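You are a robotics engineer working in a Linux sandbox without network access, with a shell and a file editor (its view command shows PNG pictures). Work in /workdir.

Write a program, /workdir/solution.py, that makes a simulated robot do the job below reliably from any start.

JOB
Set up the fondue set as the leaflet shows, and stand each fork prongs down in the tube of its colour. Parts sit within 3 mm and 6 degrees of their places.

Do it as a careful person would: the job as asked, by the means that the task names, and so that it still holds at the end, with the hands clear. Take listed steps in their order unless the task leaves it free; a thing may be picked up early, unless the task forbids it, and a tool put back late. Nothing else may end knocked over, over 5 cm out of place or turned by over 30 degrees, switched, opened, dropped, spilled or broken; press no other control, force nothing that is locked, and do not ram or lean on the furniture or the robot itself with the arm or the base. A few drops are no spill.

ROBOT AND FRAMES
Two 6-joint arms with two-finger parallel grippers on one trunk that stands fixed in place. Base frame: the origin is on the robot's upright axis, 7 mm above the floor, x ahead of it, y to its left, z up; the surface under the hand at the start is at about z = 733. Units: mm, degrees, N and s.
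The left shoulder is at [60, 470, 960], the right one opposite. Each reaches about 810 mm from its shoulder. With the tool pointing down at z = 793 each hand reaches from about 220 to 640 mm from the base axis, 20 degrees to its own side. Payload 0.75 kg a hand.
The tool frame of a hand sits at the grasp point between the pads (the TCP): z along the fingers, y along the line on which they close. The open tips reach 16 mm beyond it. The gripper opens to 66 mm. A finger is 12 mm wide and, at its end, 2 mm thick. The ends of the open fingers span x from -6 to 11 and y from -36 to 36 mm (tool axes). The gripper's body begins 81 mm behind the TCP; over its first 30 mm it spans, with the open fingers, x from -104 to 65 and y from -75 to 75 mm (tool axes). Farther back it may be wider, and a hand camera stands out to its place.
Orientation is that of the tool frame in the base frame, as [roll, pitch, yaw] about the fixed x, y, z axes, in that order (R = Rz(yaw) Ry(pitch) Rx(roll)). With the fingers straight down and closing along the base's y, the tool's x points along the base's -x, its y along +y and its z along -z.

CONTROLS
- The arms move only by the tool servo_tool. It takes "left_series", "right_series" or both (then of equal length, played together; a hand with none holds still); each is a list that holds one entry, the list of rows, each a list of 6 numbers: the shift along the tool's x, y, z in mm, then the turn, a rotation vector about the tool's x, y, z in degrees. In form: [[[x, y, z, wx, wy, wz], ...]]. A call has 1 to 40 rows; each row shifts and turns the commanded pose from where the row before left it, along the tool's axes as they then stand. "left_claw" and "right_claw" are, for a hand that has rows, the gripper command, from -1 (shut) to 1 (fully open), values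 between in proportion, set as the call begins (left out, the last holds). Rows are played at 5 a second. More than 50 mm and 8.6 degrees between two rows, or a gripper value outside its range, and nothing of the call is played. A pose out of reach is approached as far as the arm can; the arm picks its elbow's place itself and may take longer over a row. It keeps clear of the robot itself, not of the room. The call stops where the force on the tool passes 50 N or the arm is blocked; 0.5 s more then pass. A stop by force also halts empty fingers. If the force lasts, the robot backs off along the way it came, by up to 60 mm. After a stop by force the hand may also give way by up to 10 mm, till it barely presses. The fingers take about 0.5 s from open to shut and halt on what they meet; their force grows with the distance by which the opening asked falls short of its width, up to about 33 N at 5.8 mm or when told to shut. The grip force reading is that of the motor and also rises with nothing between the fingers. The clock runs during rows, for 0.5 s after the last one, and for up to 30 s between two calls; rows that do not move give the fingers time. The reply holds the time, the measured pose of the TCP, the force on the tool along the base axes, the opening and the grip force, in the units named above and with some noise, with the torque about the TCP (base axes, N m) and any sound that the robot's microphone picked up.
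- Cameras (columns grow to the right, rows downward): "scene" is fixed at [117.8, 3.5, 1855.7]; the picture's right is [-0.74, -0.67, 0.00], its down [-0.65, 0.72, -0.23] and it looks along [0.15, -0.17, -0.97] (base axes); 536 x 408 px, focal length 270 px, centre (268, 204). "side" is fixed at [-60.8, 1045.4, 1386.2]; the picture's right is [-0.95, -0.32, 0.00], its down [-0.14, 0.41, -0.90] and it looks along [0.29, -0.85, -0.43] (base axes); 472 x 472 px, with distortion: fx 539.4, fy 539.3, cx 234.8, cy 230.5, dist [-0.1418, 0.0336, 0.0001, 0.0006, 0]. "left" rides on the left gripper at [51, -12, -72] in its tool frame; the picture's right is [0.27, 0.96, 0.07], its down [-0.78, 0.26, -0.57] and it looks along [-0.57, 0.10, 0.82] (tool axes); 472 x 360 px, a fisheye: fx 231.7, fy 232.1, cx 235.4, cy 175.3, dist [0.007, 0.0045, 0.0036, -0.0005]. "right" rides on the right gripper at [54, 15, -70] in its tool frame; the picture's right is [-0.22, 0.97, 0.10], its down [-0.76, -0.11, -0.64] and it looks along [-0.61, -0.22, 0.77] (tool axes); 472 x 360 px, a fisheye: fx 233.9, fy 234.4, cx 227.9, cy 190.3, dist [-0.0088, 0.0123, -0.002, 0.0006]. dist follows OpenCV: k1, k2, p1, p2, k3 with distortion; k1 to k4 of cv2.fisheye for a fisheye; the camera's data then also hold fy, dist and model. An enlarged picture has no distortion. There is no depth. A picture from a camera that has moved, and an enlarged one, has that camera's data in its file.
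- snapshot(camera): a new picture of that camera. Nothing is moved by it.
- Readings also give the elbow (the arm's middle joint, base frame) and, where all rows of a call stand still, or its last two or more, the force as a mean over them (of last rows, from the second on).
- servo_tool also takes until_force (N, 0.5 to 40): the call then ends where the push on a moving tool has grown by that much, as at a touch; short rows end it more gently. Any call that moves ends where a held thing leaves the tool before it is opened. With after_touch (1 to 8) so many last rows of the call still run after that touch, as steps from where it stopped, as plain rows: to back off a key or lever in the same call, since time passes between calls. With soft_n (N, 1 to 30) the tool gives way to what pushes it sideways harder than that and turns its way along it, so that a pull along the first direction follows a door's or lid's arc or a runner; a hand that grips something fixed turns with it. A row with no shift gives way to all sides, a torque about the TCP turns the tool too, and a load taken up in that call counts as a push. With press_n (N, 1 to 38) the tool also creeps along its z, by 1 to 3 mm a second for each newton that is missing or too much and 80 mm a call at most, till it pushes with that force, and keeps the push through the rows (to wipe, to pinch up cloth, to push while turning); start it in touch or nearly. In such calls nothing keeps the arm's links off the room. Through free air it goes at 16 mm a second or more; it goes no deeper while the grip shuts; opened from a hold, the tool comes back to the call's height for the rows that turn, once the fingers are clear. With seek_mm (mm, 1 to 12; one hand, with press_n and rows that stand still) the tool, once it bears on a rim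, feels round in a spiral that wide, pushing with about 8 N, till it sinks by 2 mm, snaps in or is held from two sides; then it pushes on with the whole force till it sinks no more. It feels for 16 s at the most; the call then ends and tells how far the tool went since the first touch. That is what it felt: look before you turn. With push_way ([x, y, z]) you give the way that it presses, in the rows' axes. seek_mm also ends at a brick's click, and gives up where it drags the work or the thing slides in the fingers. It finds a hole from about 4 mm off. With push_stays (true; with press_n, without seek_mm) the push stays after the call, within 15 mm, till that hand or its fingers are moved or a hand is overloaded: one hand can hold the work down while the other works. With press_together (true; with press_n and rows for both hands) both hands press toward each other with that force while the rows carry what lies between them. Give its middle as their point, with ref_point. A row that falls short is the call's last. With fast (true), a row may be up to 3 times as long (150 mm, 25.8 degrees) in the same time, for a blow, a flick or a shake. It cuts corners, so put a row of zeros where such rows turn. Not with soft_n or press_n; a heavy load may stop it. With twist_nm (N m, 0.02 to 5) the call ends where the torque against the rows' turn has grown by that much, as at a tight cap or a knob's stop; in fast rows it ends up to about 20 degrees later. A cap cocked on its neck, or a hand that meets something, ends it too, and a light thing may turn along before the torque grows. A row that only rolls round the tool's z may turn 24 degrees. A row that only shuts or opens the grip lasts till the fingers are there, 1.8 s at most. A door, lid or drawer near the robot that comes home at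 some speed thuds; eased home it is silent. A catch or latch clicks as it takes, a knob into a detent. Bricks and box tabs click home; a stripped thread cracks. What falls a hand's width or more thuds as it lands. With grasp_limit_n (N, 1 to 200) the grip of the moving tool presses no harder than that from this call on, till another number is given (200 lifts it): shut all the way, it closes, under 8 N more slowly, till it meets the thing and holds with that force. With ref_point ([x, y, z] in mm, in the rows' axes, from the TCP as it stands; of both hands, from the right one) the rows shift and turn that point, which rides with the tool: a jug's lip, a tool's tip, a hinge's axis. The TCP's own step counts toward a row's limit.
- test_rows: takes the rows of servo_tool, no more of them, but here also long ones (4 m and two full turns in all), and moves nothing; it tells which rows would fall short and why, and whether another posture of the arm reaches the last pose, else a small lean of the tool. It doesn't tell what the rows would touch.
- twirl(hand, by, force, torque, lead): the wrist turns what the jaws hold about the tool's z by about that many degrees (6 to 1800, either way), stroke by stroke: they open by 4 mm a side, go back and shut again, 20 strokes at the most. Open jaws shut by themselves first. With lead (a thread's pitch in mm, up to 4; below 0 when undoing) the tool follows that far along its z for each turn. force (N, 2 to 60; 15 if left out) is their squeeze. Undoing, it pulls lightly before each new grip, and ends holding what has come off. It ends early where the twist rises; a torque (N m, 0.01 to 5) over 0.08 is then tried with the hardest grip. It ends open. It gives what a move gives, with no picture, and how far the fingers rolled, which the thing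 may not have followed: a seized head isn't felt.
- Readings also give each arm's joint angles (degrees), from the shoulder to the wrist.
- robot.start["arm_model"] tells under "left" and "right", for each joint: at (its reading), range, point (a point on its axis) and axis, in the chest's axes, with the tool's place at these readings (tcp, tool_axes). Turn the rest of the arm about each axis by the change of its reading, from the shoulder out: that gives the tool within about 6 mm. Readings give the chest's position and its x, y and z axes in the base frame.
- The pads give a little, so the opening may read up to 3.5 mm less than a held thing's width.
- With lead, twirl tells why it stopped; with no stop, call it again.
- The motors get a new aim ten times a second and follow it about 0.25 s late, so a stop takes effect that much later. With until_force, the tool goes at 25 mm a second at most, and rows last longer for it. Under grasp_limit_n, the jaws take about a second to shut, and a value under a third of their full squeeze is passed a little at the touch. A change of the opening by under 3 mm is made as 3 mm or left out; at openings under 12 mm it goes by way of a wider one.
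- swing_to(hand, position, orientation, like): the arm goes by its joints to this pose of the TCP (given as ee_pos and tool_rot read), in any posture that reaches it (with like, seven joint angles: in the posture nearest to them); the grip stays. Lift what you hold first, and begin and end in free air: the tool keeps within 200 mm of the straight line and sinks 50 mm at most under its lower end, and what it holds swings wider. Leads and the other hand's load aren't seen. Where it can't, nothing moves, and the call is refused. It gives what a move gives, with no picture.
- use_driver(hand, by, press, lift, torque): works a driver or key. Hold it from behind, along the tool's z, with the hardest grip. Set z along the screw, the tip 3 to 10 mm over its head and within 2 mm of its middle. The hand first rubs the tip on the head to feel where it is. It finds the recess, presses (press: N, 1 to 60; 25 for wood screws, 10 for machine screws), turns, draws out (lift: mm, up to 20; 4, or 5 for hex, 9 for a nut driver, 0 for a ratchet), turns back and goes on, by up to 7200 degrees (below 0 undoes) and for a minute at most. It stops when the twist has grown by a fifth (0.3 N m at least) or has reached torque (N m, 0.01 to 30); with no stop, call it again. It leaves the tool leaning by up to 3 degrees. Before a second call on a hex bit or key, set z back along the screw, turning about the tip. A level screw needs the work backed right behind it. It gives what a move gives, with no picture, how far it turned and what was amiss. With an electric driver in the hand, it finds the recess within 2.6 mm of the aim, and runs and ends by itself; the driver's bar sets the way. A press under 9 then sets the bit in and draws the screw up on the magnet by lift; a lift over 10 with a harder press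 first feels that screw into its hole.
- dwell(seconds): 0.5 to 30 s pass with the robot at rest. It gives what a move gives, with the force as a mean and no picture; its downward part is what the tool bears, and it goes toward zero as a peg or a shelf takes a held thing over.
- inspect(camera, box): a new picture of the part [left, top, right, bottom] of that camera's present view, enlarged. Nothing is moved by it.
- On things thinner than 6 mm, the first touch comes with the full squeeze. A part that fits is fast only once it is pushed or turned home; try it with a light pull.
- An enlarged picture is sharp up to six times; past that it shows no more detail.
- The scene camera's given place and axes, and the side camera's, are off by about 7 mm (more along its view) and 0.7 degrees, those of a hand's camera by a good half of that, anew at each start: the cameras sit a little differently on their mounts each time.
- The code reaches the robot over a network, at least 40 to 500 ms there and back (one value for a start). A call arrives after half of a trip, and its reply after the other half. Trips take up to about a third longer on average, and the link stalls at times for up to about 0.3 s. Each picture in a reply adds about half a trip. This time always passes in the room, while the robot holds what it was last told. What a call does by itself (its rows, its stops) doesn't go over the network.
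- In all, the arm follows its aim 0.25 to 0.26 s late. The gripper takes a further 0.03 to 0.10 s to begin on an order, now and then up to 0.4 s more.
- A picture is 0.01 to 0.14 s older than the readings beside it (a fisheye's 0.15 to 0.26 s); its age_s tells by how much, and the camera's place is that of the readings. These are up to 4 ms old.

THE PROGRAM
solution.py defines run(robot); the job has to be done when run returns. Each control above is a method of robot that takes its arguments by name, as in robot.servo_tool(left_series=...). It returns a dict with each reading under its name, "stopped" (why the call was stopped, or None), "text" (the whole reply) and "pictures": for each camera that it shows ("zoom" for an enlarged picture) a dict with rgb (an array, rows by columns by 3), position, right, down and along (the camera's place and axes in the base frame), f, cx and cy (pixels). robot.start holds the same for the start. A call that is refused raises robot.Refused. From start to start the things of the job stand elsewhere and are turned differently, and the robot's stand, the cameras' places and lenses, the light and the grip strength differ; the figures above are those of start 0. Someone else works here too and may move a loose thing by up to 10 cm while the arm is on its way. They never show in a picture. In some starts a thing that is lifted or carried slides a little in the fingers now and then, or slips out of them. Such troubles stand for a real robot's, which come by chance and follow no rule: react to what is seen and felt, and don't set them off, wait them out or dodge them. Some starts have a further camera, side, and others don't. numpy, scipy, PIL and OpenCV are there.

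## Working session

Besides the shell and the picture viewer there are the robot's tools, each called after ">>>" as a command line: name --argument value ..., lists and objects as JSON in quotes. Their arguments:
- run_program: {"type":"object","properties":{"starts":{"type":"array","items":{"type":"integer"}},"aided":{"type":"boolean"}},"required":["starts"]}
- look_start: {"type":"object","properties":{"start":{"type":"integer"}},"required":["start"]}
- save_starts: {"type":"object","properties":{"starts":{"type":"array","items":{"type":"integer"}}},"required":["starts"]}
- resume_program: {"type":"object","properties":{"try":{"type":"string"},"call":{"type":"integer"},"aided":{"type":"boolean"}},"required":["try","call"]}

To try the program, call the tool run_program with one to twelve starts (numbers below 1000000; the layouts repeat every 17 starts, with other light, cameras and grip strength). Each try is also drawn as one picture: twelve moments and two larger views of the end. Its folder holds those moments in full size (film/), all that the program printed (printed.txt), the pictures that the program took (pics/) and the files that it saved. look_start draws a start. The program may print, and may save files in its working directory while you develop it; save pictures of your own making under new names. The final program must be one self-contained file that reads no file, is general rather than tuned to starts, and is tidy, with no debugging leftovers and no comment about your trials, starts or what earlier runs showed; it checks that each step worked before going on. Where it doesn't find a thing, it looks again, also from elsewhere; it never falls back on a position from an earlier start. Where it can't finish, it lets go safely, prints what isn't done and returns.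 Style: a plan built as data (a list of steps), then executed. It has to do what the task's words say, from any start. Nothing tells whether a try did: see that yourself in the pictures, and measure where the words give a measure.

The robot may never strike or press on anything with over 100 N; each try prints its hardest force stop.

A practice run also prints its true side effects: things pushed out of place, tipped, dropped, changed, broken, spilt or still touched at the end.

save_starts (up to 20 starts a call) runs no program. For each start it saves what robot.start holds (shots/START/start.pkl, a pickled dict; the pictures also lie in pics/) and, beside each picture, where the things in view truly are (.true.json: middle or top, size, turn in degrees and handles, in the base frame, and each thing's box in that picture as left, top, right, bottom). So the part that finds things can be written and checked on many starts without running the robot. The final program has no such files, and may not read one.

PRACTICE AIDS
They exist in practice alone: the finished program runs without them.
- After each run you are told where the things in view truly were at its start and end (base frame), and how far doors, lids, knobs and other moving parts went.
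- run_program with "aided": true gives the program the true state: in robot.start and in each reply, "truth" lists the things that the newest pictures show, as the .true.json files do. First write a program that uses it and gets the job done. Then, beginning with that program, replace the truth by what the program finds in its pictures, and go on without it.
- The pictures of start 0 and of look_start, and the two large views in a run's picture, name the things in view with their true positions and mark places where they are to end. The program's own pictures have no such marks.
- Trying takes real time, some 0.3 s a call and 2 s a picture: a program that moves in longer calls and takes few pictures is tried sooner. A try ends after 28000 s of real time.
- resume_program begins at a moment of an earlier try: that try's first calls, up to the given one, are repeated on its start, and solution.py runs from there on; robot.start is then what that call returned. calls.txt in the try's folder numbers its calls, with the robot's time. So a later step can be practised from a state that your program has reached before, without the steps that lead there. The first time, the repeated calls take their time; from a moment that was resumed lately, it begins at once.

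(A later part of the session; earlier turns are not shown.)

```bash
cd /workdir && ls -la . src v | head -120 && cat src/a_geo.py src/b_shape.py
```

```text
.:
total 124
drwxr-xr-x  8 agent agent 4096 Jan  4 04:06 .
drwxr-xr-x 22 root  root  4096 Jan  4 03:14 ..
-rw-r--r--  1 agent agent 3712 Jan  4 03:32 calib1.py
-rw-r--r--  1 agent agent 2472 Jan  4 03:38 calib2.py
-rw-r--r--  1 agent agent 3276 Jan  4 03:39 calib3.py
-rw-r--r--  1 agent agent 3491 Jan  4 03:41 calib4.py
-rw-r--r--  1 agent agent 1236 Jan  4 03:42 calib5.py
-rw-r--r--  1 agent agent 1473 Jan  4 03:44 calib6.py
-rw-r--r--  1 agent agent 3185 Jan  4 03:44 calib7.py
-rw-r--r--  1 agent agent 4670 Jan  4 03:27 exp1.py
-rw-r--r--  1 agent agent 2561 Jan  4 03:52 exp2.py
-rw-r--r--  1 agent agent 2716 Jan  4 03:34 exp_head.py
-rw-r--r--  1 agent agent 1195 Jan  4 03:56 fing.py
-rw-r--r--  1 agent agent 2203 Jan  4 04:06 fing2.py
-rw-r--r--  1 agent agent 1330 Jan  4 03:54 fric.py
-rw-r--r--  1 agent agent  921 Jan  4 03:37 grip0.py
-rw-r--r--  1 agent agent  881 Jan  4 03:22 leaf.py
-rw-r--r--  1 agent agent  768 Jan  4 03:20 montage.py
-rw-r--r--  1 agent agent 1143 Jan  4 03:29 ortho0.py
drwxr-xr-x  2 agent agent 4096 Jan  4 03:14 pics
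drwxr-xr-x 25 agent agent 4096 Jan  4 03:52 runs
-rw-r--r--  1 agent agent 2764 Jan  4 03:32 shapes_dev.py
drwxr-xr-x 19 agent agent 4096 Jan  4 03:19 shots
-rw-r--r--  1 agent agent 6892 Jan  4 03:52 solution.py
drwxr-xr-x  2 agent agent 4096 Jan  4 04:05 src
drwxr-xr-x  3 agent agent 4096 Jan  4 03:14 start0
-rw-r--r--  1 agent agent  755 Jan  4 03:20 tab.py
-rw-r--r--  1 agent agent 1017 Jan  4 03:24 truth.py
drwxr-xr-x  2 agent agent 4096 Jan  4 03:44 v

src:
total 48
drwxr-xr-x 2 agent agent  4096 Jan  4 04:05 .
drwxr-xr-x 8 agent agent  4096 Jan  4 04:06 ..
-rw-r--r-- 1 agent agent  3317 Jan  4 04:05 a_geo.py
-rw-r--r-- 1 agent agent  9222 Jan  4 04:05 b_shape.py
-rw-r--r-- 1 agent agent  5721 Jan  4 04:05 c_parts.py
-rw-r--r-- 1 agent agent 11891 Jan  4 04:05 d_view.py
-rw-r--r-- 1 agent agent  3303 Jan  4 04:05 e_belief.py

v:
total 9864
drwxr-xr-x 2 agent agent    4096 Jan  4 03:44 .
drwxr-xr-x 8 agent agent    4096 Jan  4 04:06 ..
-rw-r--r-- 1 agent agent   27897 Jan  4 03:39 P.pkl
-rw-r--r-- 1 agent agent   28183 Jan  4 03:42 Q.pkl
-rw-r--r-- 1 agent agent 3123033 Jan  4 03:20 all1.png
-rw-r--r-- 1 agent agent 2592083 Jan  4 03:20 all2.png
-rw-r--r-- 1 agent agent 2268961 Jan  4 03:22 leaf.png
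-rw-r--r-- 1 agent agent 1862102 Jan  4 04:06 m.png
-rw-r--r-- 1 agent agent  163668 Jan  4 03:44 obs.pkl
-rw-r--r-- 1 agent agent   17906 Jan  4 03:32 rel.pkl
"""Sets up the fondue set as its leaflet shows and stands the forks in their tubes.

Every part is a small solid model. The edges of these models are fitted to the pictures, and one
filter keeps the poses of the parts together with the errors of the cameras and of the arms.
"""

import itertools
import math
from dataclasses import dataclass, field

import cv2
import numpy as np
from scipy.spatial.transform import Rotation

# ---------------------------------------------------------------------------
# Poses: 4 x 4 matrices, millimetres and degrees
# ---------------------------------------------------------------------------

UP = np.array([0.0, 0.0, 1.0])


def pose(position=(0, 0, 0), rotation=None):
    result = np.eye(4)
    result[:3, 3] = position
    if rotation is not None:
        result[:3, :3] = rotation
    return result


def turn(axis, degrees):
    """A rotation about the x (0), y (1) or z (2) axis, as a pose."""
    c, s = math.cos(math.radians(degrees)), math.sin(math.radians(degrees))
    i, j = (axis + 1) % 3, (axis + 2) % 3
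    result = np.eye(4)
    result[i, i], result[i, j], result[j, i], result[j, j] = c, -s, s, c
    return result


def shift(x=0.0, y=0.0, z=0.0):
    return pose((x, y, z))


def flat(x, y, z, yaw):
    return shift(x, y, z) @ turn(2, yaw)


def inverse(t):
    return pose(-t[:3, :3].T @ t[:3, 3], t[:3, :3].T)


def apply(t, points):
    return np.asarray(points, float) @ t[:3, :3].T + t[:3, 3]


def from_rotvec(degrees):
    return cv2.Rodrigues(np.radians(np.asarray(degrees, float)))[0]


def to_rotvec(rotation):
    return np.degrees(Rotation.from_matrix(rotation[:3, :3]).as_rotvec())


def step(vector):
    """The pose given by a shift and a rotation vector."""
    return pose(vector[:3], from_rotvec(vector[3:]))


def unstep(t):
    return np.r_[t[:3, 3], to_rotvec(t)]


def adjoint(t):
    """Carries a small step along the axes of t into the frame in which t is given."""
    result = np.zeros((6, 6))
    result[:3, :3] = result[3:, 3:] = t[:3, :3]
    result[:3, 3:] = np.radians(np.cross(t[:3, 3], t[:3, :3].T).T)
    return result


def loose(sigma, about=np.eye(4)):
    """The covariance of a pose that may be off by these amounts along and round the axes of about."""
    root = adjoint(about) * np.asarray(sigma, float)
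    return root @ root.T


def yaw_of(t):
    return math.degrees(math.atan2(t[1, 0], t[0, 0]))


def tilt_of(t):
    return math.degrees(math.acos(np.clip(t[2, 2], -1, 1)))


def wrap(degrees, period=360.0):
    return (degrees + period / 2) % period - period / 2


def unit(vectors):
    vectors = np.asarray(vectors, float)
    return vectors / np.maximum(np.linalg.norm(vectors, axis=-1, keepdims=True), 1e-9)


def norm(vector):
    return float(np.linalg.norm(vector))


def blend(a, b, share):
    """The pose that lies this share of the straight way from a to b."""
    rotation = a[:3, :3] @ from_rotvec(share * to_rotvec(a[:3, :3].T @ b[:3, :3]))
    return pose(a[:3, 3] + share * (b[:3, 3] - a[:3, 3]), rotation)


def gap(a, b):
    """Distance and angle between two poses."""
    return norm(a[:3, 3] - b[:3, 3]), norm(to_rotvec(a[:3, :3].T @ b[:3, :3]))


def polar(radius, degrees, z=0.0):
    return shift(radius * math.cos(math.radians(degrees)), radius * math.sin(math.radians(degrees)), z)


# ---------------------------------------------------------------------------
# Shapes: solids, and the edges by which a camera sees them
# ---------------------------------------------------------------------------

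def spread(length, spacing, least=2):
    count = int(np.clip(length / spacing, least, 160))
    return (np.arange(count) + 0.5) / count


class Round:
    """A cylinder or cone along the z of its frame, with an optional bore."""

    def __init__(self, at, z0, z1, r0, r1=None, bore=0.0, edges="top bottom flank bore"):
        self.at, self.back = at, inverse(at)
        self.z0, self.z1, self.r0, self.r1 = z0, z1, r0, r0 if r1 is None else r1
        self.bore, self.edges = bore, edges.split()
        self.middle = apply(at, [0, 0, (z0 + z1) / 2])
        self.radius = math.hypot((z1 - z0) / 2, max(self.r0, self.r1))

    def outline(self, eye, spacing):
        eye = apply(self.back, eye)
        circles = {"top": (self.z1, self.r1), "bottom": (self.z0, self.r0), "bore": (self.z1, self.bore)}
        found = []
        for name, (z, r) in circles.items():
            if name in self.edges and r > 0:
                a = 2 * np.pi * spread(2 * np.pi * r, spacing, 8)
                found.append((np.c_[r * np.cos(a), r * np.sin(a), np.full_like(a, z)],
                              np.c_[-np.sin(a), np.cos(a), 0 * a]))
        away = math.hypot(eye[0], eye[1])
        level = self.r0 + (self.r1 - self.r0) * (eye[2] - self.z0) / (self.z1 - self.z0)
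        if "flank" in self.edges and abs(level) < 0.95 * away:
            for sign in (-1, 1):
                a = math.atan2(eye[1], eye[0]) + sign * math.acos(level / away)
                low = np.array([self.r0 * math.cos(a), self.r0 * math.sin(a), self.z0])
                high = np.array([self.r1 * math.cos(a), self.r1 * math.sin(a), self.z1])
                share = spread(self.z1 - self.z0, spacing)[:, None]
                found.append((low + share * (high - low), np.tile(unit(high - low), (len(share), 1))))
        return [(apply(self.at, p), t @ self.at[:3, :3].T) for p, t in found]

    def hides(self, points, eye, margin):
        start = apply(self.back, points)
        ray = apply(self.back, eye) - start
        rise = np.where(np.abs(ray[:, 2]) < 1e-6, 1e-6, ray[:, 2])
        low, high = (self.z0 - margin - start[:, 2]) / rise, (self.z1 + margin - start[:, 2]) / rise
        enter, leave = np.maximum(np.minimum(low, high), 0), np.minimum(np.maximum(low, high), 1)
        nearest = -(start[:, :2] * ray[:, :2]).sum(1) / np.maximum((ray[:, :2] ** 2).sum(1), 1e-9)
        probes = start + np.stack([enter, leave, np.clip(nearest, enter, leave)])[..., None] * ray
        r = np.hypot(probes[..., 0], probes[..., 1])
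        wall = self.r0 + (self.r1 - self.r0) * (probes[..., 2] - self.z0) / (self.z1 - self.z0)
        hit = (enter < leave) & (r < wall + margin).any(0)
        return hit & (r[:2].max(0) > self.bore - margin) if self.bore else hit

    def distance(self, points):
        p = apply(self.back, points)
        r = np.hypot(p[..., 0], p[..., 1])
        share = np.clip((p[..., 2] - self.z0) / (self.z1 - self.z0), 0, 1)
        across = r - (self.r0 + (self.r1 - self.r0) * share)
        if self.bore:
            across = np.maximum(across, self.bore - r)
        along = np.maximum(self.z0 - p[..., 2], p[..., 2] - self.z1)
        return np.hypot(np.maximum(across, 0), np.maximum(along, 0)) + np.minimum(np.maximum(across, along), 0)


class Block:
    """A box between two corners; with a fillet, only its silhouette counts as an edge."""

    def __init__(self, low, high, at=np.eye(4), fillet=0.0, edges=True):
        self.at = at @ pose(np.add(low, high) / 2)
        self.back, self.half = inverse(self.at), np.subtract(high, low) / 2
        self.fillet, self.edges = fillet, edges
        self.middle, self.radius = self.at[:3, 3], norm(self.half)

    def outline(self, eye, spacing):
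        eye, core, found = apply(self.back, eye), self.half - self.fillet, []
        for k, si, sj in itertools.product(range(3) if self.edges else (), (-1, 1), (-1, 1)):
            i, j = (k + 1) % 3, (k + 2) % 3
            faces = int(si * eye[i] > self.half[i]) + int(sj * eye[j] > self.half[j])
            if faces == 0 or (faces == 2 and self.fillet):
                continue
            corner, tangent = np.zeros(3), np.eye(3)[k]
            corner[i], corner[j] = si * core[i], sj * core[j]
            outward = unit(np.cross(tangent, eye - corner))
            corner += self.fillet * outward * np.sign(si * outward[i] + sj * outward[j])
            along = (2 * spread(2 * core[k], spacing) - 1)[:, None] * core[k]
            found.append((apply(self.at, corner + along * tangent), np.tile(self.at[:3, k], (len(along), 1))))
        return found

    def hides(self, points, eye, margin):
        start = apply(self.back, points)
        ray = apply(self.back, eye) - start
        ray = np.where(np.abs(ray) < 1e-6, 1e-6, ray)
        half = self.half + (margin if margin > 0 else margin - 0.35 * self.fillet)
        low, high = (-half - start) / ray, (half - start) / ray
        enter, leave = np.minimum(low, high).max(1), np.maximum(low, high).min(1)
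        return (np.maximum(enter, 0) < np.minimum(leave, 1)) & bool(half.min() > 0)

    def distance(self, points):
        d = np.abs(apply(self.back, points)) - self.half
        return np.linalg.norm(np.maximum(d, 0), axis=-1) + np.minimum(d.max(-1), 0)


class Wedge:
    """The solid between two rectangles, each given as (z, x from, x to, y from, y to)."""

    def __init__(self, first, second, edges=()):
        self.corners = np.array([[x, y, z] for z, x0, x1, y0, y1 in (first, second)
                                 for x, y in ((x0, y0), (x1, y0), (x1, y1), (x0, y1))], float)
        self.edges = edges
        self.middle = self.corners.mean(0)
        self.radius = np.linalg.norm(self.corners - self.middle, axis=1).max()
        a, b, c = self.corners[[[0, 1, 2, 3, 0, 4], [1, 2, 3, 0, 1, 5], [4, 5, 6, 7, 2, 6]]]
        normals = unit(np.cross(b - a, c - a))
        self.normals = normals * np.sign(((a - self.middle) * normals).sum(1, keepdims=True))
        self.levels = (self.normals * a).sum(1)

    def outline(self, eye, spacing):
        found = []
        for a, b in (self.corners[list(edge)] for edge in self.edges):
            share = spread(norm(b - a), spacing)[:, None]
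            found.append((a + share * (b - a), np.tile(unit(b - a), (len(share), 1))))
        return found

    def hides(self, points, eye, margin):
        room = self.levels + margin - points @ self.normals.T
        speed = (eye - points) @ self.normals.T
        reach = room / np.where(np.abs(speed) < 1e-6, 1e-6, speed)
        enter, leave = np.where(speed <= -1e-6, reach, 0).max(1), np.where(speed > -1e-6, reach, 1).min(1)
        return np.maximum(enter, 0) < np.minimum(leave, 1)

    def distance(self, points):
        return (points @ self.normals.T - self.levels).max(-1)

    def surface(self, spacing):
        found = []
        for face in ((0, 1, 5, 4), (1, 2, 6, 5), (2, 3, 7, 6), (3, 0, 4, 7), (0, 1, 2, 3), (4, 5, 6, 7)):
            a, b, c, d = self.corners[list(face)]
            for share in np.linspace(0, 1, round(norm(d - a) / spacing) + 2):
                first, last = a + share * (d - a), b + share * (c - b)
                found.append(np.linspace(first, last, round(norm(last - first) / spacing) + 2))
        return thin_out(np.vstack(found), 0.5 * spacing)


def thin_out(points, cell):
    return points[np.unique(np.round(points / cell), axis=0, return_index=True)[1]]


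class Shape:
    def __init__(self, *solids):
        self.solids = solids
        self.middle = np.average([s.middle for s in solids], 0, [s.radius ** 2 for s in solids])
        self.radius = max(norm(s.middle - self.middle) + s.radius for s in solids)

    def outline(self, eye, spacing):
        """Points on the edges, their tangents, and the number of the edge of each point."""
        found = [edge for solid in self.solids for edge in solid.outline(eye, spacing)]
        numbers = np.concatenate([np.full(len(p), k) for k, (p, _) in enumerate(found)])
        return np.vstack([p for p, _ in found]), np.vstack([t for _, t in found]), numbers

    def hides(self, points, eye, margin=-0.25):
        """Which points the shape, grown by the margin, hides from the eye."""
        hidden = np.zeros(len(points), bool)
        rays = unit(points - eye)
        for solid in self.solids:
            to_solid = solid.middle - eye
            near = to_solid @ to_solid - (rays @ to_solid) ** 2 < (solid.radius + 2 * abs(margin)) ** 2
            near &= ~hidden
            if near.any():
                hidden[near] = solid.hides(points[near], eye, margin)
        return hidden

    def distance(self, points):
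        return np.min([solid.distance(points) for solid in self.solids], 0)

    def surface(self, spacing):
        """Points on all edges and flanks."""
        eyes = self.middle + 5000 * np.array([[1, 0.1, 0.3], [-0.1, 1, -0.3], [-1, -0.1, -0.3], [0.1, -1, 0.3]])
        return thin_out(np.vstack([self.outline(eye, spacing)[0] for eye in eyes]), 0.5 * spacing)
```

```bash
cd /workdir && cat src/c_parts.py src/e_belief.py
```

```text
# ---------------------------------------------------------------------------
# The parts of the set: their shapes, and the ways to grip them
# ---------------------------------------------------------------------------

HERE = np.eye(4)
FINGER_TIP, FINGER_MIDDLE, FINGER_HALF = 16.0, 3.0, 5.7
WIDEST = 66.0


@dataclass
class Grasp:
    """The tool's pose in the part's frame, the width gripped, and the opening that passes over it."""
    at: np.ndarray
    width: float
    opening: float
    cost: float


def pinches(point, closing, down, width, opening, depth, leans, cost=0.0):
    """Grasps of a point that lean from the direction down, with the finger tips so deep beyond it."""
    found = []
    for y, lean in itertools.product((unit(closing), -unit(closing)), leans):
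        slant = math.radians(min(abs(lean), 35))
        inset = (depth - FINGER_HALF * math.sin(slant)) / math.cos(slant)
        frame = pose(point, np.c_[np.cross(y, down), y, down])
        at = frame @ turn(1, lean) @ shift(-FINGER_MIDDLE, 0, inset - FINGER_TIP)
        found.append(Grasp(at, width, opening, cost + (lean / 40) ** 2))
    return found


def all_round(grasps, angles):
    return [Grasp(turn(2, a) @ g.at, g.width, g.opening, g.cost) for a in angles for g in grasps]


@dataclass
class Kind:
    name: str
    shape: Shape
    rests: tuple = (HERE,)      # the poses in which it lies on a table
    period: float = 360.0       # the turn about its z that leaves it as it was
    mass: float = 0.0
    grasps: list = field(default_factory=list)

    def __post_init__(self):
        self.points = self.shape.surface(5.0)
        self.grips = np.array([grasp.at for grasp in self.grasps])


def burner_handle(z):
    return (Block((-2.8, -50.3, z - 1.5), (2.8, -34, z + 1.5), fillet=0.01),
            Block((-5.7, -88, z - 5.1), (5.7, -50.3, z + 5.1), fillet=2))


X_AXIS, Y_AXIS = np.eye(3)[:2]
LEANS = (-40, -30, -20, -10, 0, 10, 20, 30, 40)
SEAT = shift(-45, 0, 15)
SOCKETS = [SEAT @ polar(66, angle) for angle in (90, 210, 330)]
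TUBES = [shift(112, y, 15) for y in (-66, -22, 22, 66)]
BLOCK_HOLES = [shift(x, 0, 5) for x in (-42, 0, 42)]
POT_HANDLE = shift(-70, 0, 48.2) @ turn(1, -84.1)

SLAB = Kind("slab", Shape(
    Block((-140, -90, 0), (140, 90, 15)),
    Round(SEAT, 0, 6.3, 39, bore=35, edges="bore"), Round(SEAT, 6.3, 8, 39, bore=36.5, edges="top bore"),
    *[Round(at, 0, 23.9, 10, bore=6.3, edges="bore flank") for at in SOCKETS],
    *[Round(at, 23.9, 25, 10, bore=7.5, edges="top bore") for at in SOCKETS],
    *[Round(at, 0, 58, 7.8, bore=4.8, edges="flank") for at in TUBES],
    *[Round(at, 58, 70, 9.2, bore=4.8, edges="bottom flank bore") for at in TUBES],
    *[Round(at, 70, 72, 9.2, bore=7, edges="top bore") for at in TUBES]))

CUP = Kind("burner cup", Shape(
    Round(HERE, 1, 22, 34, bore=31.1), Round(HERE, 0, 2, 33, edges=""), *burner_handle(14.4)),
    mass=0.08, grasps=pinches((0, -64, 14.4), X_AXIS, -UP, 11.4, 26, 9, LEANS)
    + all_round(pinches((32, 0, 17), X_AXIS, -UP, 4, 18, 6, LEANS, 1.0), range(-30, 211, 30)))

TIN = Kind("fuel tin", Shape(Round(HERE, 0, 28, 29.5), Round(HERE, 27, 28, 27.3, edges="top")),
           period=0, mass=0.08, grasps=pinches((0, 0, 25), Y_AXIS, -UP, 59, WIDEST, 4.5, LEANS))

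COVER = Kind("burner cover", Shape(
    Round(HERE, 0, 15, 34, bore=13), *[Round(polar(22, a), 14, 15, 3.35, edges="top") for a in range(0, 360, 45)],
    *burner_handle(9.5)),
    mass=0.06, grasps=pinches((0, -64, 9.5), X_AXIS, -UP, 11.4, 26, 7.5, LEANS)
    + all_round(pinches((22.8, 0, 13), X_AXIS, -UP, 22, 33, 4, LEANS, 2.0), range(-45, 226, 45)))

LEG = Kind("stove leg", Shape(
    Round(HERE, 0, 80, 6), Round(HERE, 80, 87, 3.4, edges="flank"), Round(HERE, 87, 89, 3.4, 1.3, edges="top flank")),
    rests=(HERE, shift(z=6) @ turn(1, 90) @ shift(z=-44)), period=0, mass=0.06,
    grasps=pinches((0, 0, 68), Y_AXIS, -UP, 12, 26, 7, (-65, -50, -40, -30, -20, 20, 30, 40, 50, 65)))

RING = Kind("iron ring", Shape(
    Round(HERE, 0, 5, 78, bore=50), *[Round(polar(66, a), 4, 5, 4, edges="top") for a in (90, 210, 330)]),
    period=120, mass=0.4,
    grasps=all_round(pinches((64, 0, 2.5), X_AXIS, -UP, 28, 44, 10, LEANS)
                     + pinches((64, 0, 2.5), X_AXIS, -UP, 28, 44, 1.7, LEANS, 1.5),
                     [a + b for a in (-10, 10, 30, 50, 70) for b in (0, 120, 240)]))

POT = Kind("caquelon", Shape(
    Round(HERE, 0, 28, 56, 70, edges="bottom flank top"), Round(HERE, 28, 62, 70, 72, bore=69, edges="top bore flank"),
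    Round(POT_HANDLE, 0, 19.7, 5.5, edges="flank"), Round(POT_HANDLE, 19.7, 79, 8.6)),
    mass=0.45, grasps=all_round(pinches((70, 0, 52), X_AXIS, -UP, 3, 24, 10, LEANS), range(-135, 136, 15)))

FORK = Kind("fork", Shape(
    Block((-6, -6, 180), (6, 6, 205), fillet=2), Block((-6, -6, 125), (6, 6, 180), fillet=2),
    Round(HERE, 40, 125, 2, edges="flank"), Round(HERE, 0, 40, 3.5, edges="")),
    rests=(shift(z=6) @ turn(1, -90) @ shift(z=-102.5),), period=90, mass=0.02,
    grasps=all_round(pinches((0, 0, 158), Y_AXIS, -X_AXIS, 12, 24, 4.3, (-35, -25, -12, 0, 12, 25, 35)),
                     (0, 90, 180, 270)))

BLOCK = Kind("leg block", Shape(Block((-62, -26, 0), (62, 26, 25))), period=180)

REST = Kind("wooden rest", Shape(
    Block((-40, -75, 0), (-28, 75, 12)), Block((28, -75, 0), (40, 75, 12)), Block((-28, -8, 0), (28, 8, 12))),
    period=180)

LEAFLET = Kind("leaflet", Shape(Block((-210, 0, -2), (210, 297, 0), turn(0, 62)),
                                Block((-200, 12, -1), (200, 97, 0.01), turn(0, 62), fillet=0.01)))

# The colours of the forks' caps and of the tubes' collars.
COLOURS = {"red": (200, 45, 40), "yellow": (230, 185, 40), "green": (50, 140, 75), "blue": (55, 90, 190)}


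# ---------------------------------------------------------------------------
# What is believed about every pose, and how surely
# ---------------------------------------------------------------------------

class Belief:
    """A Kalman filter over small corrections to all frames."""

    def __init__(self):
        self.mean, self.covariance = np.zeros(0), np.zeros((0, 0))

    def allot(self, count):
        first = len(self.mean)
        self.mean, self.covariance = np.pad(self.mean, (0, count)), np.pad(self.covariance, (0, count))
        return slice(first, first + count)

    def fade(self, index, covariance, keep=0.0):
        """Keeps this share of what is known about these corrections; the rest is drawn anew."""
        self.mean[index] *= keep
        self.covariance[index, :] *= keep
        self.covariance[:, index] *= keep
        self.covariance[index, index] += (1 - keep ** 2) * covariance

    @staticmethod
    def link(frame, other):
        """How the corrections move a frame against another, along the axes of the first."""
        return adjoint(inverse(frame.pose)) @ (frame.slopes() - other.slopes())

    def doubt(self, frame, other):
        link = self.link(frame, other)
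        return link @ self.covariance @ link.T

    def absorb(self, frame, other, at, information, pull=np.zeros(6)):
        """Takes in a measurement which says that the frame has the pose at in the other frame."""
        prior = self.mean.copy()
        for _ in range(3):
            link = self.link(frame, other)
            off = unstep(inverse(other.pose @ at) @ frame.pose) + link @ (prior - self.mean)
            spill = self.covariance @ link.T
            gain = spill @ np.linalg.inv(np.eye(6) + information @ link @ spill)
            self.mean = prior + gain @ (pull - information @ off)
        self.covariance -= gain @ information @ spill.T
        self.covariance = (self.covariance + self.covariance.T) / 2


class Frame:
    """A pose within a parent frame (or the base frame), with its correction in the belief."""

    def __init__(self, belief, parent=None, local=HERE, covariance=np.zeros((6, 6))):
        self.belief, self.index = belief, belief.allot(6)
        self.put(parent, local, covariance)

    def put(self, parent, local, covariance):
        self.parent, self.nominal = parent, local
        self.belief.fade(self.index, covariance)

    def loosen(self, covariance):
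        self.belief.covariance[self.index, self.index] += covariance

    @property
    def local(self):
        return self.nominal @ step(self.belief.mean[self.index])

    @property
    def pose(self):
        return self.parent.pose @ self.local if self.parent else self.local

    def slopes(self):
        slopes = self.parent.slopes() if self.parent else np.zeros((6, len(self.belief.mean)))
        slopes[:, self.index] += adjoint(self.pose)
        return slopes


class Thing(Frame):
    """A part or an obstacle. It has no parent for as long as its place isn't known."""

    def __init__(self, belief, kind, name=None):
        super().__init__(belief)
        self.kind, self.name = kind, name or kind.name

    @property
    def shape(self):
        return self.kind.shape

    @property
    def middle(self):
        return apply(self.pose, self.shape.middle)
```

```bash
cd /workdir && cat src/d_view.py && cat exp_head.py
```

```text
# ---------------------------------------------------------------------------
# Pictures: projecting edges into them and measuring where the edges lie
# ---------------------------------------------------------------------------

def camera_pose(picture):
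    axes = np.c_[picture["right"], picture["down"], picture["along"]]
    u, _, v = np.linalg.svd(axes)
    return pose(picture["position"], u @ v)


class Image:
    """A picture without distortion; its axes may be turned against those of its camera."""

    def __init__(self, picture, turned=np.eye(4)):
        self.rgb = np.ascontiguousarray(picture["rgb"])
        self.f = float(picture["f"])
        self.centre = np.array([picture["cx"], picture["cy"]], float) - 0.5
        self.turned = turned
        self.size = np.array(self.rgb.shape[1::-1])
        self.tones = np.log(self.rgb.astype(np.float32) + 30)
        self.blurred = {}

    def smooth(self, sigma):
        if sigma not in self.blurred:
            self.blurred[sigma] = cv2.GaussianBlur(self.tones, (0, 0), sigma)
        return self.blurred[sigma]

    def pixels(self, points):
        return points[..., :2] / np.maximum(points[..., 2:], 1e-3) * self.f + self.centre

    def contains(self, pixels, border=2):
        return ((pixels >= border) & (pixels <= self.size - 1 - border)).all(-1)

    def colours(self, points):
        pixels = self.pixels(points)
        x, y = np.round(pixels[self.contains(pixels)]).astype(int).T
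        return self.tones[y, x]

    def normals(self, points, tangents):
        """Unit normals of the projected edges, and the pixels that a millimetre of edge covers."""
        along = (tangents[:, :2] - points[:, :2] / points[:, 2:] * tangents[:, 2:]) / points[:, 2:] * self.f
        length = np.linalg.norm(along, axis=1)
        return np.c_[-along[:, 1], along[:, 0]] / np.maximum(length, 1e-9)[:, None], length

    def edges_across(self, pixels, normals, reach, blur, keep=4):
        """The offsets along each normal at which edges lie, and their strengths from 0 to 1."""
        stride = max(0.5, 0.6 * blur)
        offsets = np.arange(-math.ceil(reach / stride) - 2, math.ceil(reach / stride) + 3) * stride
        tangents = np.c_[normals[:, 1], -normals[:, 0]]
        line = pixels[:, None] + offsets[None, :, None] * normals[:, None]
        side = 1.2 * blur * tangents[:, None]
        strips = [cv2.remap(self.smooth(blur), (line + k * side).astype(np.float32), None, cv2.INTER_CUBIC,
                            borderMode=cv2.BORDER_REPLICATE) for k in (-1, 0, 1)]
        across = np.linalg.norm(np.gradient(sum(strips) / 3, stride, axis=1), axis=2)
        along = np.linalg.norm(strips[2] - strips[0], axis=2) / (2.4 * blur)
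        before, here, after = across[:, :-2], across[:, 1:-1], across[:, 2:]
        contrast = (np.maximum(here - 1.5 * along[:, 1:-1], 0) * math.hypot(blur, 0.8)) ** 2
        strength = contrast / (contrast + 0.05 ** 2) * (0.7 + 0.3 * contrast / (contrast + 0.2 ** 2))
        strength *= (here > before) & (here >= after) & self.contains(line[:, 1:-1], 1)
        peak = offsets[1:-1] + stride * 0.5 * (before - after) / np.minimum(before - 2 * here + after, -1e-9)
        best = np.argsort(-strength * np.exp(-0.5 * (offsets[1:-1] / reach) ** 2), axis=1)[:, :keep]
        strength = np.take_along_axis(strength, best, 1)
        return np.where(strength > 0, np.take_along_axis(peak, best, 1), 0), strength


DIRECTIONS = 12


def edge_maps(tones, slack):
    """For each edge direction, how well each pixel serves as such an edge, at half the picture's size."""
    gx, gy = cv2.Scharr(tones, -1, 1, 0, scale=1 / 32), cv2.Scharr(tones, -1, 0, 1, scale=1 / 32)
    xx, yy, xy = (gx * gx).sum(2), (gy * gy).sum(2), (gx * gy).sum(2)
    power = np.hypot(xx - yy, 2 * xy)
    angle = 0.5 * np.arctan2(2 * xy, xx - yy)
    ridge = power / (cv2.dilate(power, np.ones((3, 3))) + 1e-9)
    strength = 255 * power / (power + 0.04 ** 2) * ridge
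    kernel = cv2.getStructuringElement(cv2.MORPH_ELLIPSE, (2 * slack + 1,) * 2)
    maps = []
    for k in range(DIRECTIONS):
        fit = np.cos(angle - np.float32(k * np.pi / DIRECTIONS)) ** 2
        fit *= fit * fit
        single = cv2.dilate((strength * fit * fit).astype(np.uint8), kernel)
        maps.append(np.ascontiguousarray(cv2.GaussianBlur(single, (0, 0), 1.2)[::2, ::2]))
    return maps


def match_edges(maps, pixels, normals, low, size):
    """The mean edge response of at most 250 points, shifted from low on in steps of two pixels."""
    total = np.zeros(size[::-1], np.uint16)
    bins = np.round(np.arctan2(normals[:, 1], normals[:, 0]) / np.pi * DIRECTIONS).astype(int) % DIRECTIONS
    height, width = maps[0].shape
    for (x, y), k in zip(np.round((pixels + low) / 2).astype(int).tolist(), bins.tolist()):
        x0, y0, x1, y1 = max(x, 0), max(y, 0), min(x + size[0], width), min(y + size[1], height)
        if x0 < x1 and y0 < y1:
            total[y0 - y:y1 - y, x0 - x:x1 - x] += maps[k][y0:y1, x0:x1]
    return total.astype(np.float32) / (255 * max(len(pixels), 1))


def some(count, most):
    return np.unique(np.linspace(0, count - 1, min(count, most)).astype(int))


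@dataclass
class Fit:
    """A shape's pose in the axes of a picture, and what the edges tell about a step from there."""
    at: np.ndarray
    score: float = 0.0
    length: float = 0.0
    information: np.ndarray = None
    pull: np.ndarray = None


class Sighting:
    """One shape in one picture, behind the shapes that may hide it (each with its pose and a margin)."""

    def __init__(self, image, shape, screens=()):
        self.image, self.shape, self.screens = image, shape, screens

    def scale(self, at):
        """Pixels per millimetre."""
        return self.image.f / max(apply(at, self.shape.middle)[2], 60.0)

    def edges(self, at, pitch=4.0):
        """The visible edge points, their tangents, edge numbers, and the share of pitch that each covers."""
        eye, spacing = inverse(at)[:3, 3], pitch / self.scale(at)
        points, tangents, numbers = self.shape.outline(eye, spacing)
        seen = apply(at, points)
        keep = np.flatnonzero((seen[:, 2] > 15) & self.image.contains(self.image.pixels(seen)))
        keep = keep[~self.shape.hides(points[keep], eye)]
        for shape, place, margin in self.screens:
            back = inverse(place)
            keep = keep[~shape.hides(apply(back, seen[keep]), back[:3, 3], margin)]
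        stretch = self.image.normals(seen[keep], tangents[keep] @ at[:3, :3].T)[1]
        return points[keep], tangents[keep], numbers[keep], np.minimum(1, stretch * spacing / pitch)

    def slopes(self, at, points, tangents):
        """The edge points' pixels and normals, and how a step of the shape moves them along the normals."""
        seen = apply(at, points)
        normals = self.image.normals(seen, tangents @ at[:3, :3].T)[0]
        slope = np.c_[normals, -(normals * seen[:, :2]).sum(1) / seen[:, 2]] * self.image.f / seen[:, 2:] @ at[:3, :3]
        return self.image.pixels(seen), normals, np.c_[slope, np.radians(np.cross(points, slope))]

    def fit(self, expected, covariance):
        """The best fit among the poses that the covariance allows."""
        points, tangents, _, cover = self.edges(expected, 8.0)
        if cover.sum() < 5:
            return Fit(expected)
        slopes = self.slopes(expected, points, tangents)[2]
        doubt = float(np.sqrt(np.percentile(((slopes @ covariance) * slopes).sum(1), 90)))
        if doubt < 2.5:
            return self.settle(expected, expected, covariance, doubt + 0.7)
        starts = self.guesses(expected, covariance, points[cover > 0.4], tangents[cover > 0.4])
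        fits = [self.settle(start, expected, covariance, 3.5) for start in starts]
        surprise = [self.surprise(fit, expected, covariance) for fit in fits]
        return max(zip(fits, surprise), key=lambda pair: pair[0].score - 0.003 * pair[1])[0]

    @staticmethod
    def surprise(fit, expected, covariance):
        off = unstep(inverse(expected) @ fit.at)
        return float(off @ np.linalg.solve(covariance + 0.1 ** 2 * np.eye(6), off))

    def guesses(self, expected, covariance, points, tangents, keep=3):
        """Poses drawn from the covariance, each slid over the picture to where its edges match best."""
        if len(points) < 5:
            return [expected]
        chosen = some(len(points), 160)
        points, tangents, image = points[chosen], tangents[chosen], self.image
        middle = points[np.argmin(np.linalg.norm(points - points.mean(0), axis=1))]
        seen = apply(expected, middle)
        across = np.c_[np.eye(2), -seen[:2] / seen[2]] * image.f / seen[2] @ expected[:3, :3]
        moves = np.c_[across, np.radians(np.cross(middle, across))]
        spot = moves @ covariance @ moves.T + 2.0 * np.eye(2)
        gain = covariance @ moves.T @ np.linalg.inv(spot)
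        values, vectors = np.linalg.eigh(covariance - gain @ moves @ covariance)
        root = vectors * np.sqrt(np.maximum(values, 0))
        bend = np.sqrt(np.percentile(((self.slopes(expected, points, tangents)[2] @ root) ** 2).sum(1), 90))
        draws = np.random.default_rng(0).normal(size=(int(np.clip(2 * bend ** 2, 1, 150)), 6))
        draws[0] = 0
        reach = 2 * np.ceil(np.clip(1.7 * np.sqrt(np.diag(spot)), 2, 90)).astype(int)
        shifts = np.stack(np.meshgrid(*(np.arange(-r, r + 1, 2) for r in reach)), -1)
        penalty = 0.004 * ((shifts @ np.linalg.inv(spot)) * shifts).sum(-1)
        maps, found = edge_maps(image.smooth(0.8), 1), []
        for draw in draws:
            at = expected @ step(root @ draw)
            pixels, normals, _ = self.slopes(at, points, tangents)
            response = match_edges(maps, pixels, normals, -reach, tuple(reach + 1)) - penalty
            best = np.unravel_index(response.argmax(), response.shape)
            aim = image.pixels(apply(at, middle)) + shifts[best]
            for _ in range(3):
                at = at @ step(gain @ (aim - image.pixels(apply(at, middle))))
            found.append((response[best] - 0.002 * draw @ draw, at))
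        return [at for _, at in sorted(found, key=lambda pair: -pair[0])[:keep]]

    def settle(self, at, expected, covariance, slack):
        """Draws the shape onto the edges near it, with a tolerance in pixels that shrinks by rounds."""
        finest = max(0.9, 0.25 * self.scale(at))
        rounds = [s for s in slack * 0.65 ** np.arange(6) if s > 1.1 * finest] + [finest] * 2
        for sigma in rounds:
            points, tangents, numbers, cover = self.edges(at)
            if cover.sum() < 8:
                return Fit(at)
            pixels, normals, slopes = self.slopes(at, points, tangents)
            offsets, strength = self.image.edges_across(pixels, normals, 2.5 * sigma + 1, 0.8)
            back, move = unstep(inverse(at) @ expected), np.zeros(6)
            for _ in range(4):
                near = strength * np.exp(-0.5 * ((offsets - (slopes @ move)[:, None]) / sigma) ** 2)
                shares = near / (near.sum(1, keepdims=True) + 0.15) * cover[:, None]
                # The points of one edge share its errors, so a long edge counts for less than their sum.
                crowd = np.bincount(numbers, shares.sum(1))[numbers]
                weights = shares / ((0.6 * sigma) ** 2 + crowd * (0.25 * finest) ** 2)[:, None]
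                information = slopes.T @ (slopes * weights.sum(1)[:, None])
                pull = slopes.T @ (weights * offsets).sum(1)
                move = back + covariance @ np.linalg.solve(np.eye(6) + information @ covariance,
                                                           pull - information @ back)
            at = at @ step(move)
        score = float(near.max(1) @ cover / cover.sum())
        return Fit(at, score, 4.0 * cover.sum() / self.scale(at), information, pull - information @ move)
import pickle
UPPER, UPPER_BEND, FORE, HAND = 305.8, 11.27, 300.0, 199.7
LIM = np.array([[-175,175],[-104,70],[2,178],[-175,175],[-105,126],[-175,175.]])
def shoulder(side): return np.array([60., 470. if side=='left' else -470., 960.])
def signs(side): return np.array([-1,1,1,-1,1,-1.]) if side=='left' else np.ones(6)
def fk(q, side):
    t = pose(shoulder(side)) @ turn(2,q[0]) @ turn(1,q[1]+UPPER_BEND) @ shift(z=UPPER) @ turn(1,q[2]-UPPER_BEND) @ shift(z=FORE)
    return t @ turn(2,q[3]) @ turn(1,q[4]) @ turn(2,q[5]) @ shift(z=HAND)
def ik(t, side):
    w = t[:3,3]-HAND*t[:3,2]-shoulder(side)
    q0 = math.degrees(math.atan2(w[1],w[0])); r=math.hypot(w[0],w[1]); d=math.hypot(r,w[2])
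    c=(d*d-UPPER**2-FORE**2)/(2*UPPER*FORE)
    if abs(c)>0.985: return None
    e=math.acos(c)
    q1=math.degrees(math.atan2(r,w[2])-math.atan2(FORE*math.sin(e),UPPER+FORE*c))-UPPER_BEND; q2=math.degrees(e)+UPPER_BEND
    m=(turn(2,q0)@turn(1,q1+q2))[:3,:3].T@t[:3,:3]
    q=np.array([q0,q1,q2,math.degrees(math.atan2(m[1,2],m[0,2])),math.degrees(math.acos(np.clip(m[2,2],-1,1))),math.degrees(math.atan2(m[2,1],-m[2,0]))])
    if np.any(q<LIM[:,0]+3) or np.any(q>LIM[:,1]-3): return None
    return q
def rpy(t): return Rotation.from_matrix(t[:3,:3]).as_euler('xyz',degrees=True).tolist()
def read(r,side): return pose(r[side+'_ee_pos'],Rotation.from_euler('xyz',r[side+'_tool_rot'],degrees=True).as_matrix())
def joints(r,side): return np.delete(r[side+'_joint angles'],2)*signs(side)
def campose(p): return pose(p['position'],np.c_[p['right'],p['down'],p['along']])
def swing(robot,side,t):
    q=ik(t,side)
    return robot.swing_to(hand=side,position=t[:3,3].tolist(),orientation=rpy(t),like=np.insert(q*signs(side),2,0).tolist())
def fish(p,T,X):
    d=apply(inverse(T),X); th=np.arctan2(np.hypot(d[:,0],d[:,1]),d[:,2]); k=p['dist']
    td=th*(1+k[0]*th**2+k[1]*th**4+k[2]*th**6+k[3]*th**8)
    return unit(d[:,:2])*td[:,None]*[p['f'],p['fy']]+[p['cx'],p['cy']]
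def run(robot):
    st=robot.start; log=[]
    T={t['name']:t for t in st['truth']}
    rng=np.random.default_rng(1)
    for side in('left','right'):
        print(side, gap(fk(joints(st,side),side),read(st,side)), ik(read(st,side),side), joints(st,side))
    cam={s:inverse(read(st,s))@campose(st['pictures'][s]) for s in('left','right')}
    def park(side):
        s=1 if side=='left' else -1
        return swing(robot,side,flat(230,s*680,1080,s*50)@turn(1,180))
    park('left'); park('right')
    def zoom(camera,box,tag,r=None):
        z=robot.inspect(camera=camera,box=[float(b) for b in box])
        log.append(dict(tag=tag,camera=camera,box=box,pic=z['pictures']['zoom'],read=r and {k:v for k,v in r.items() if k not in('pictures','text')}))
```

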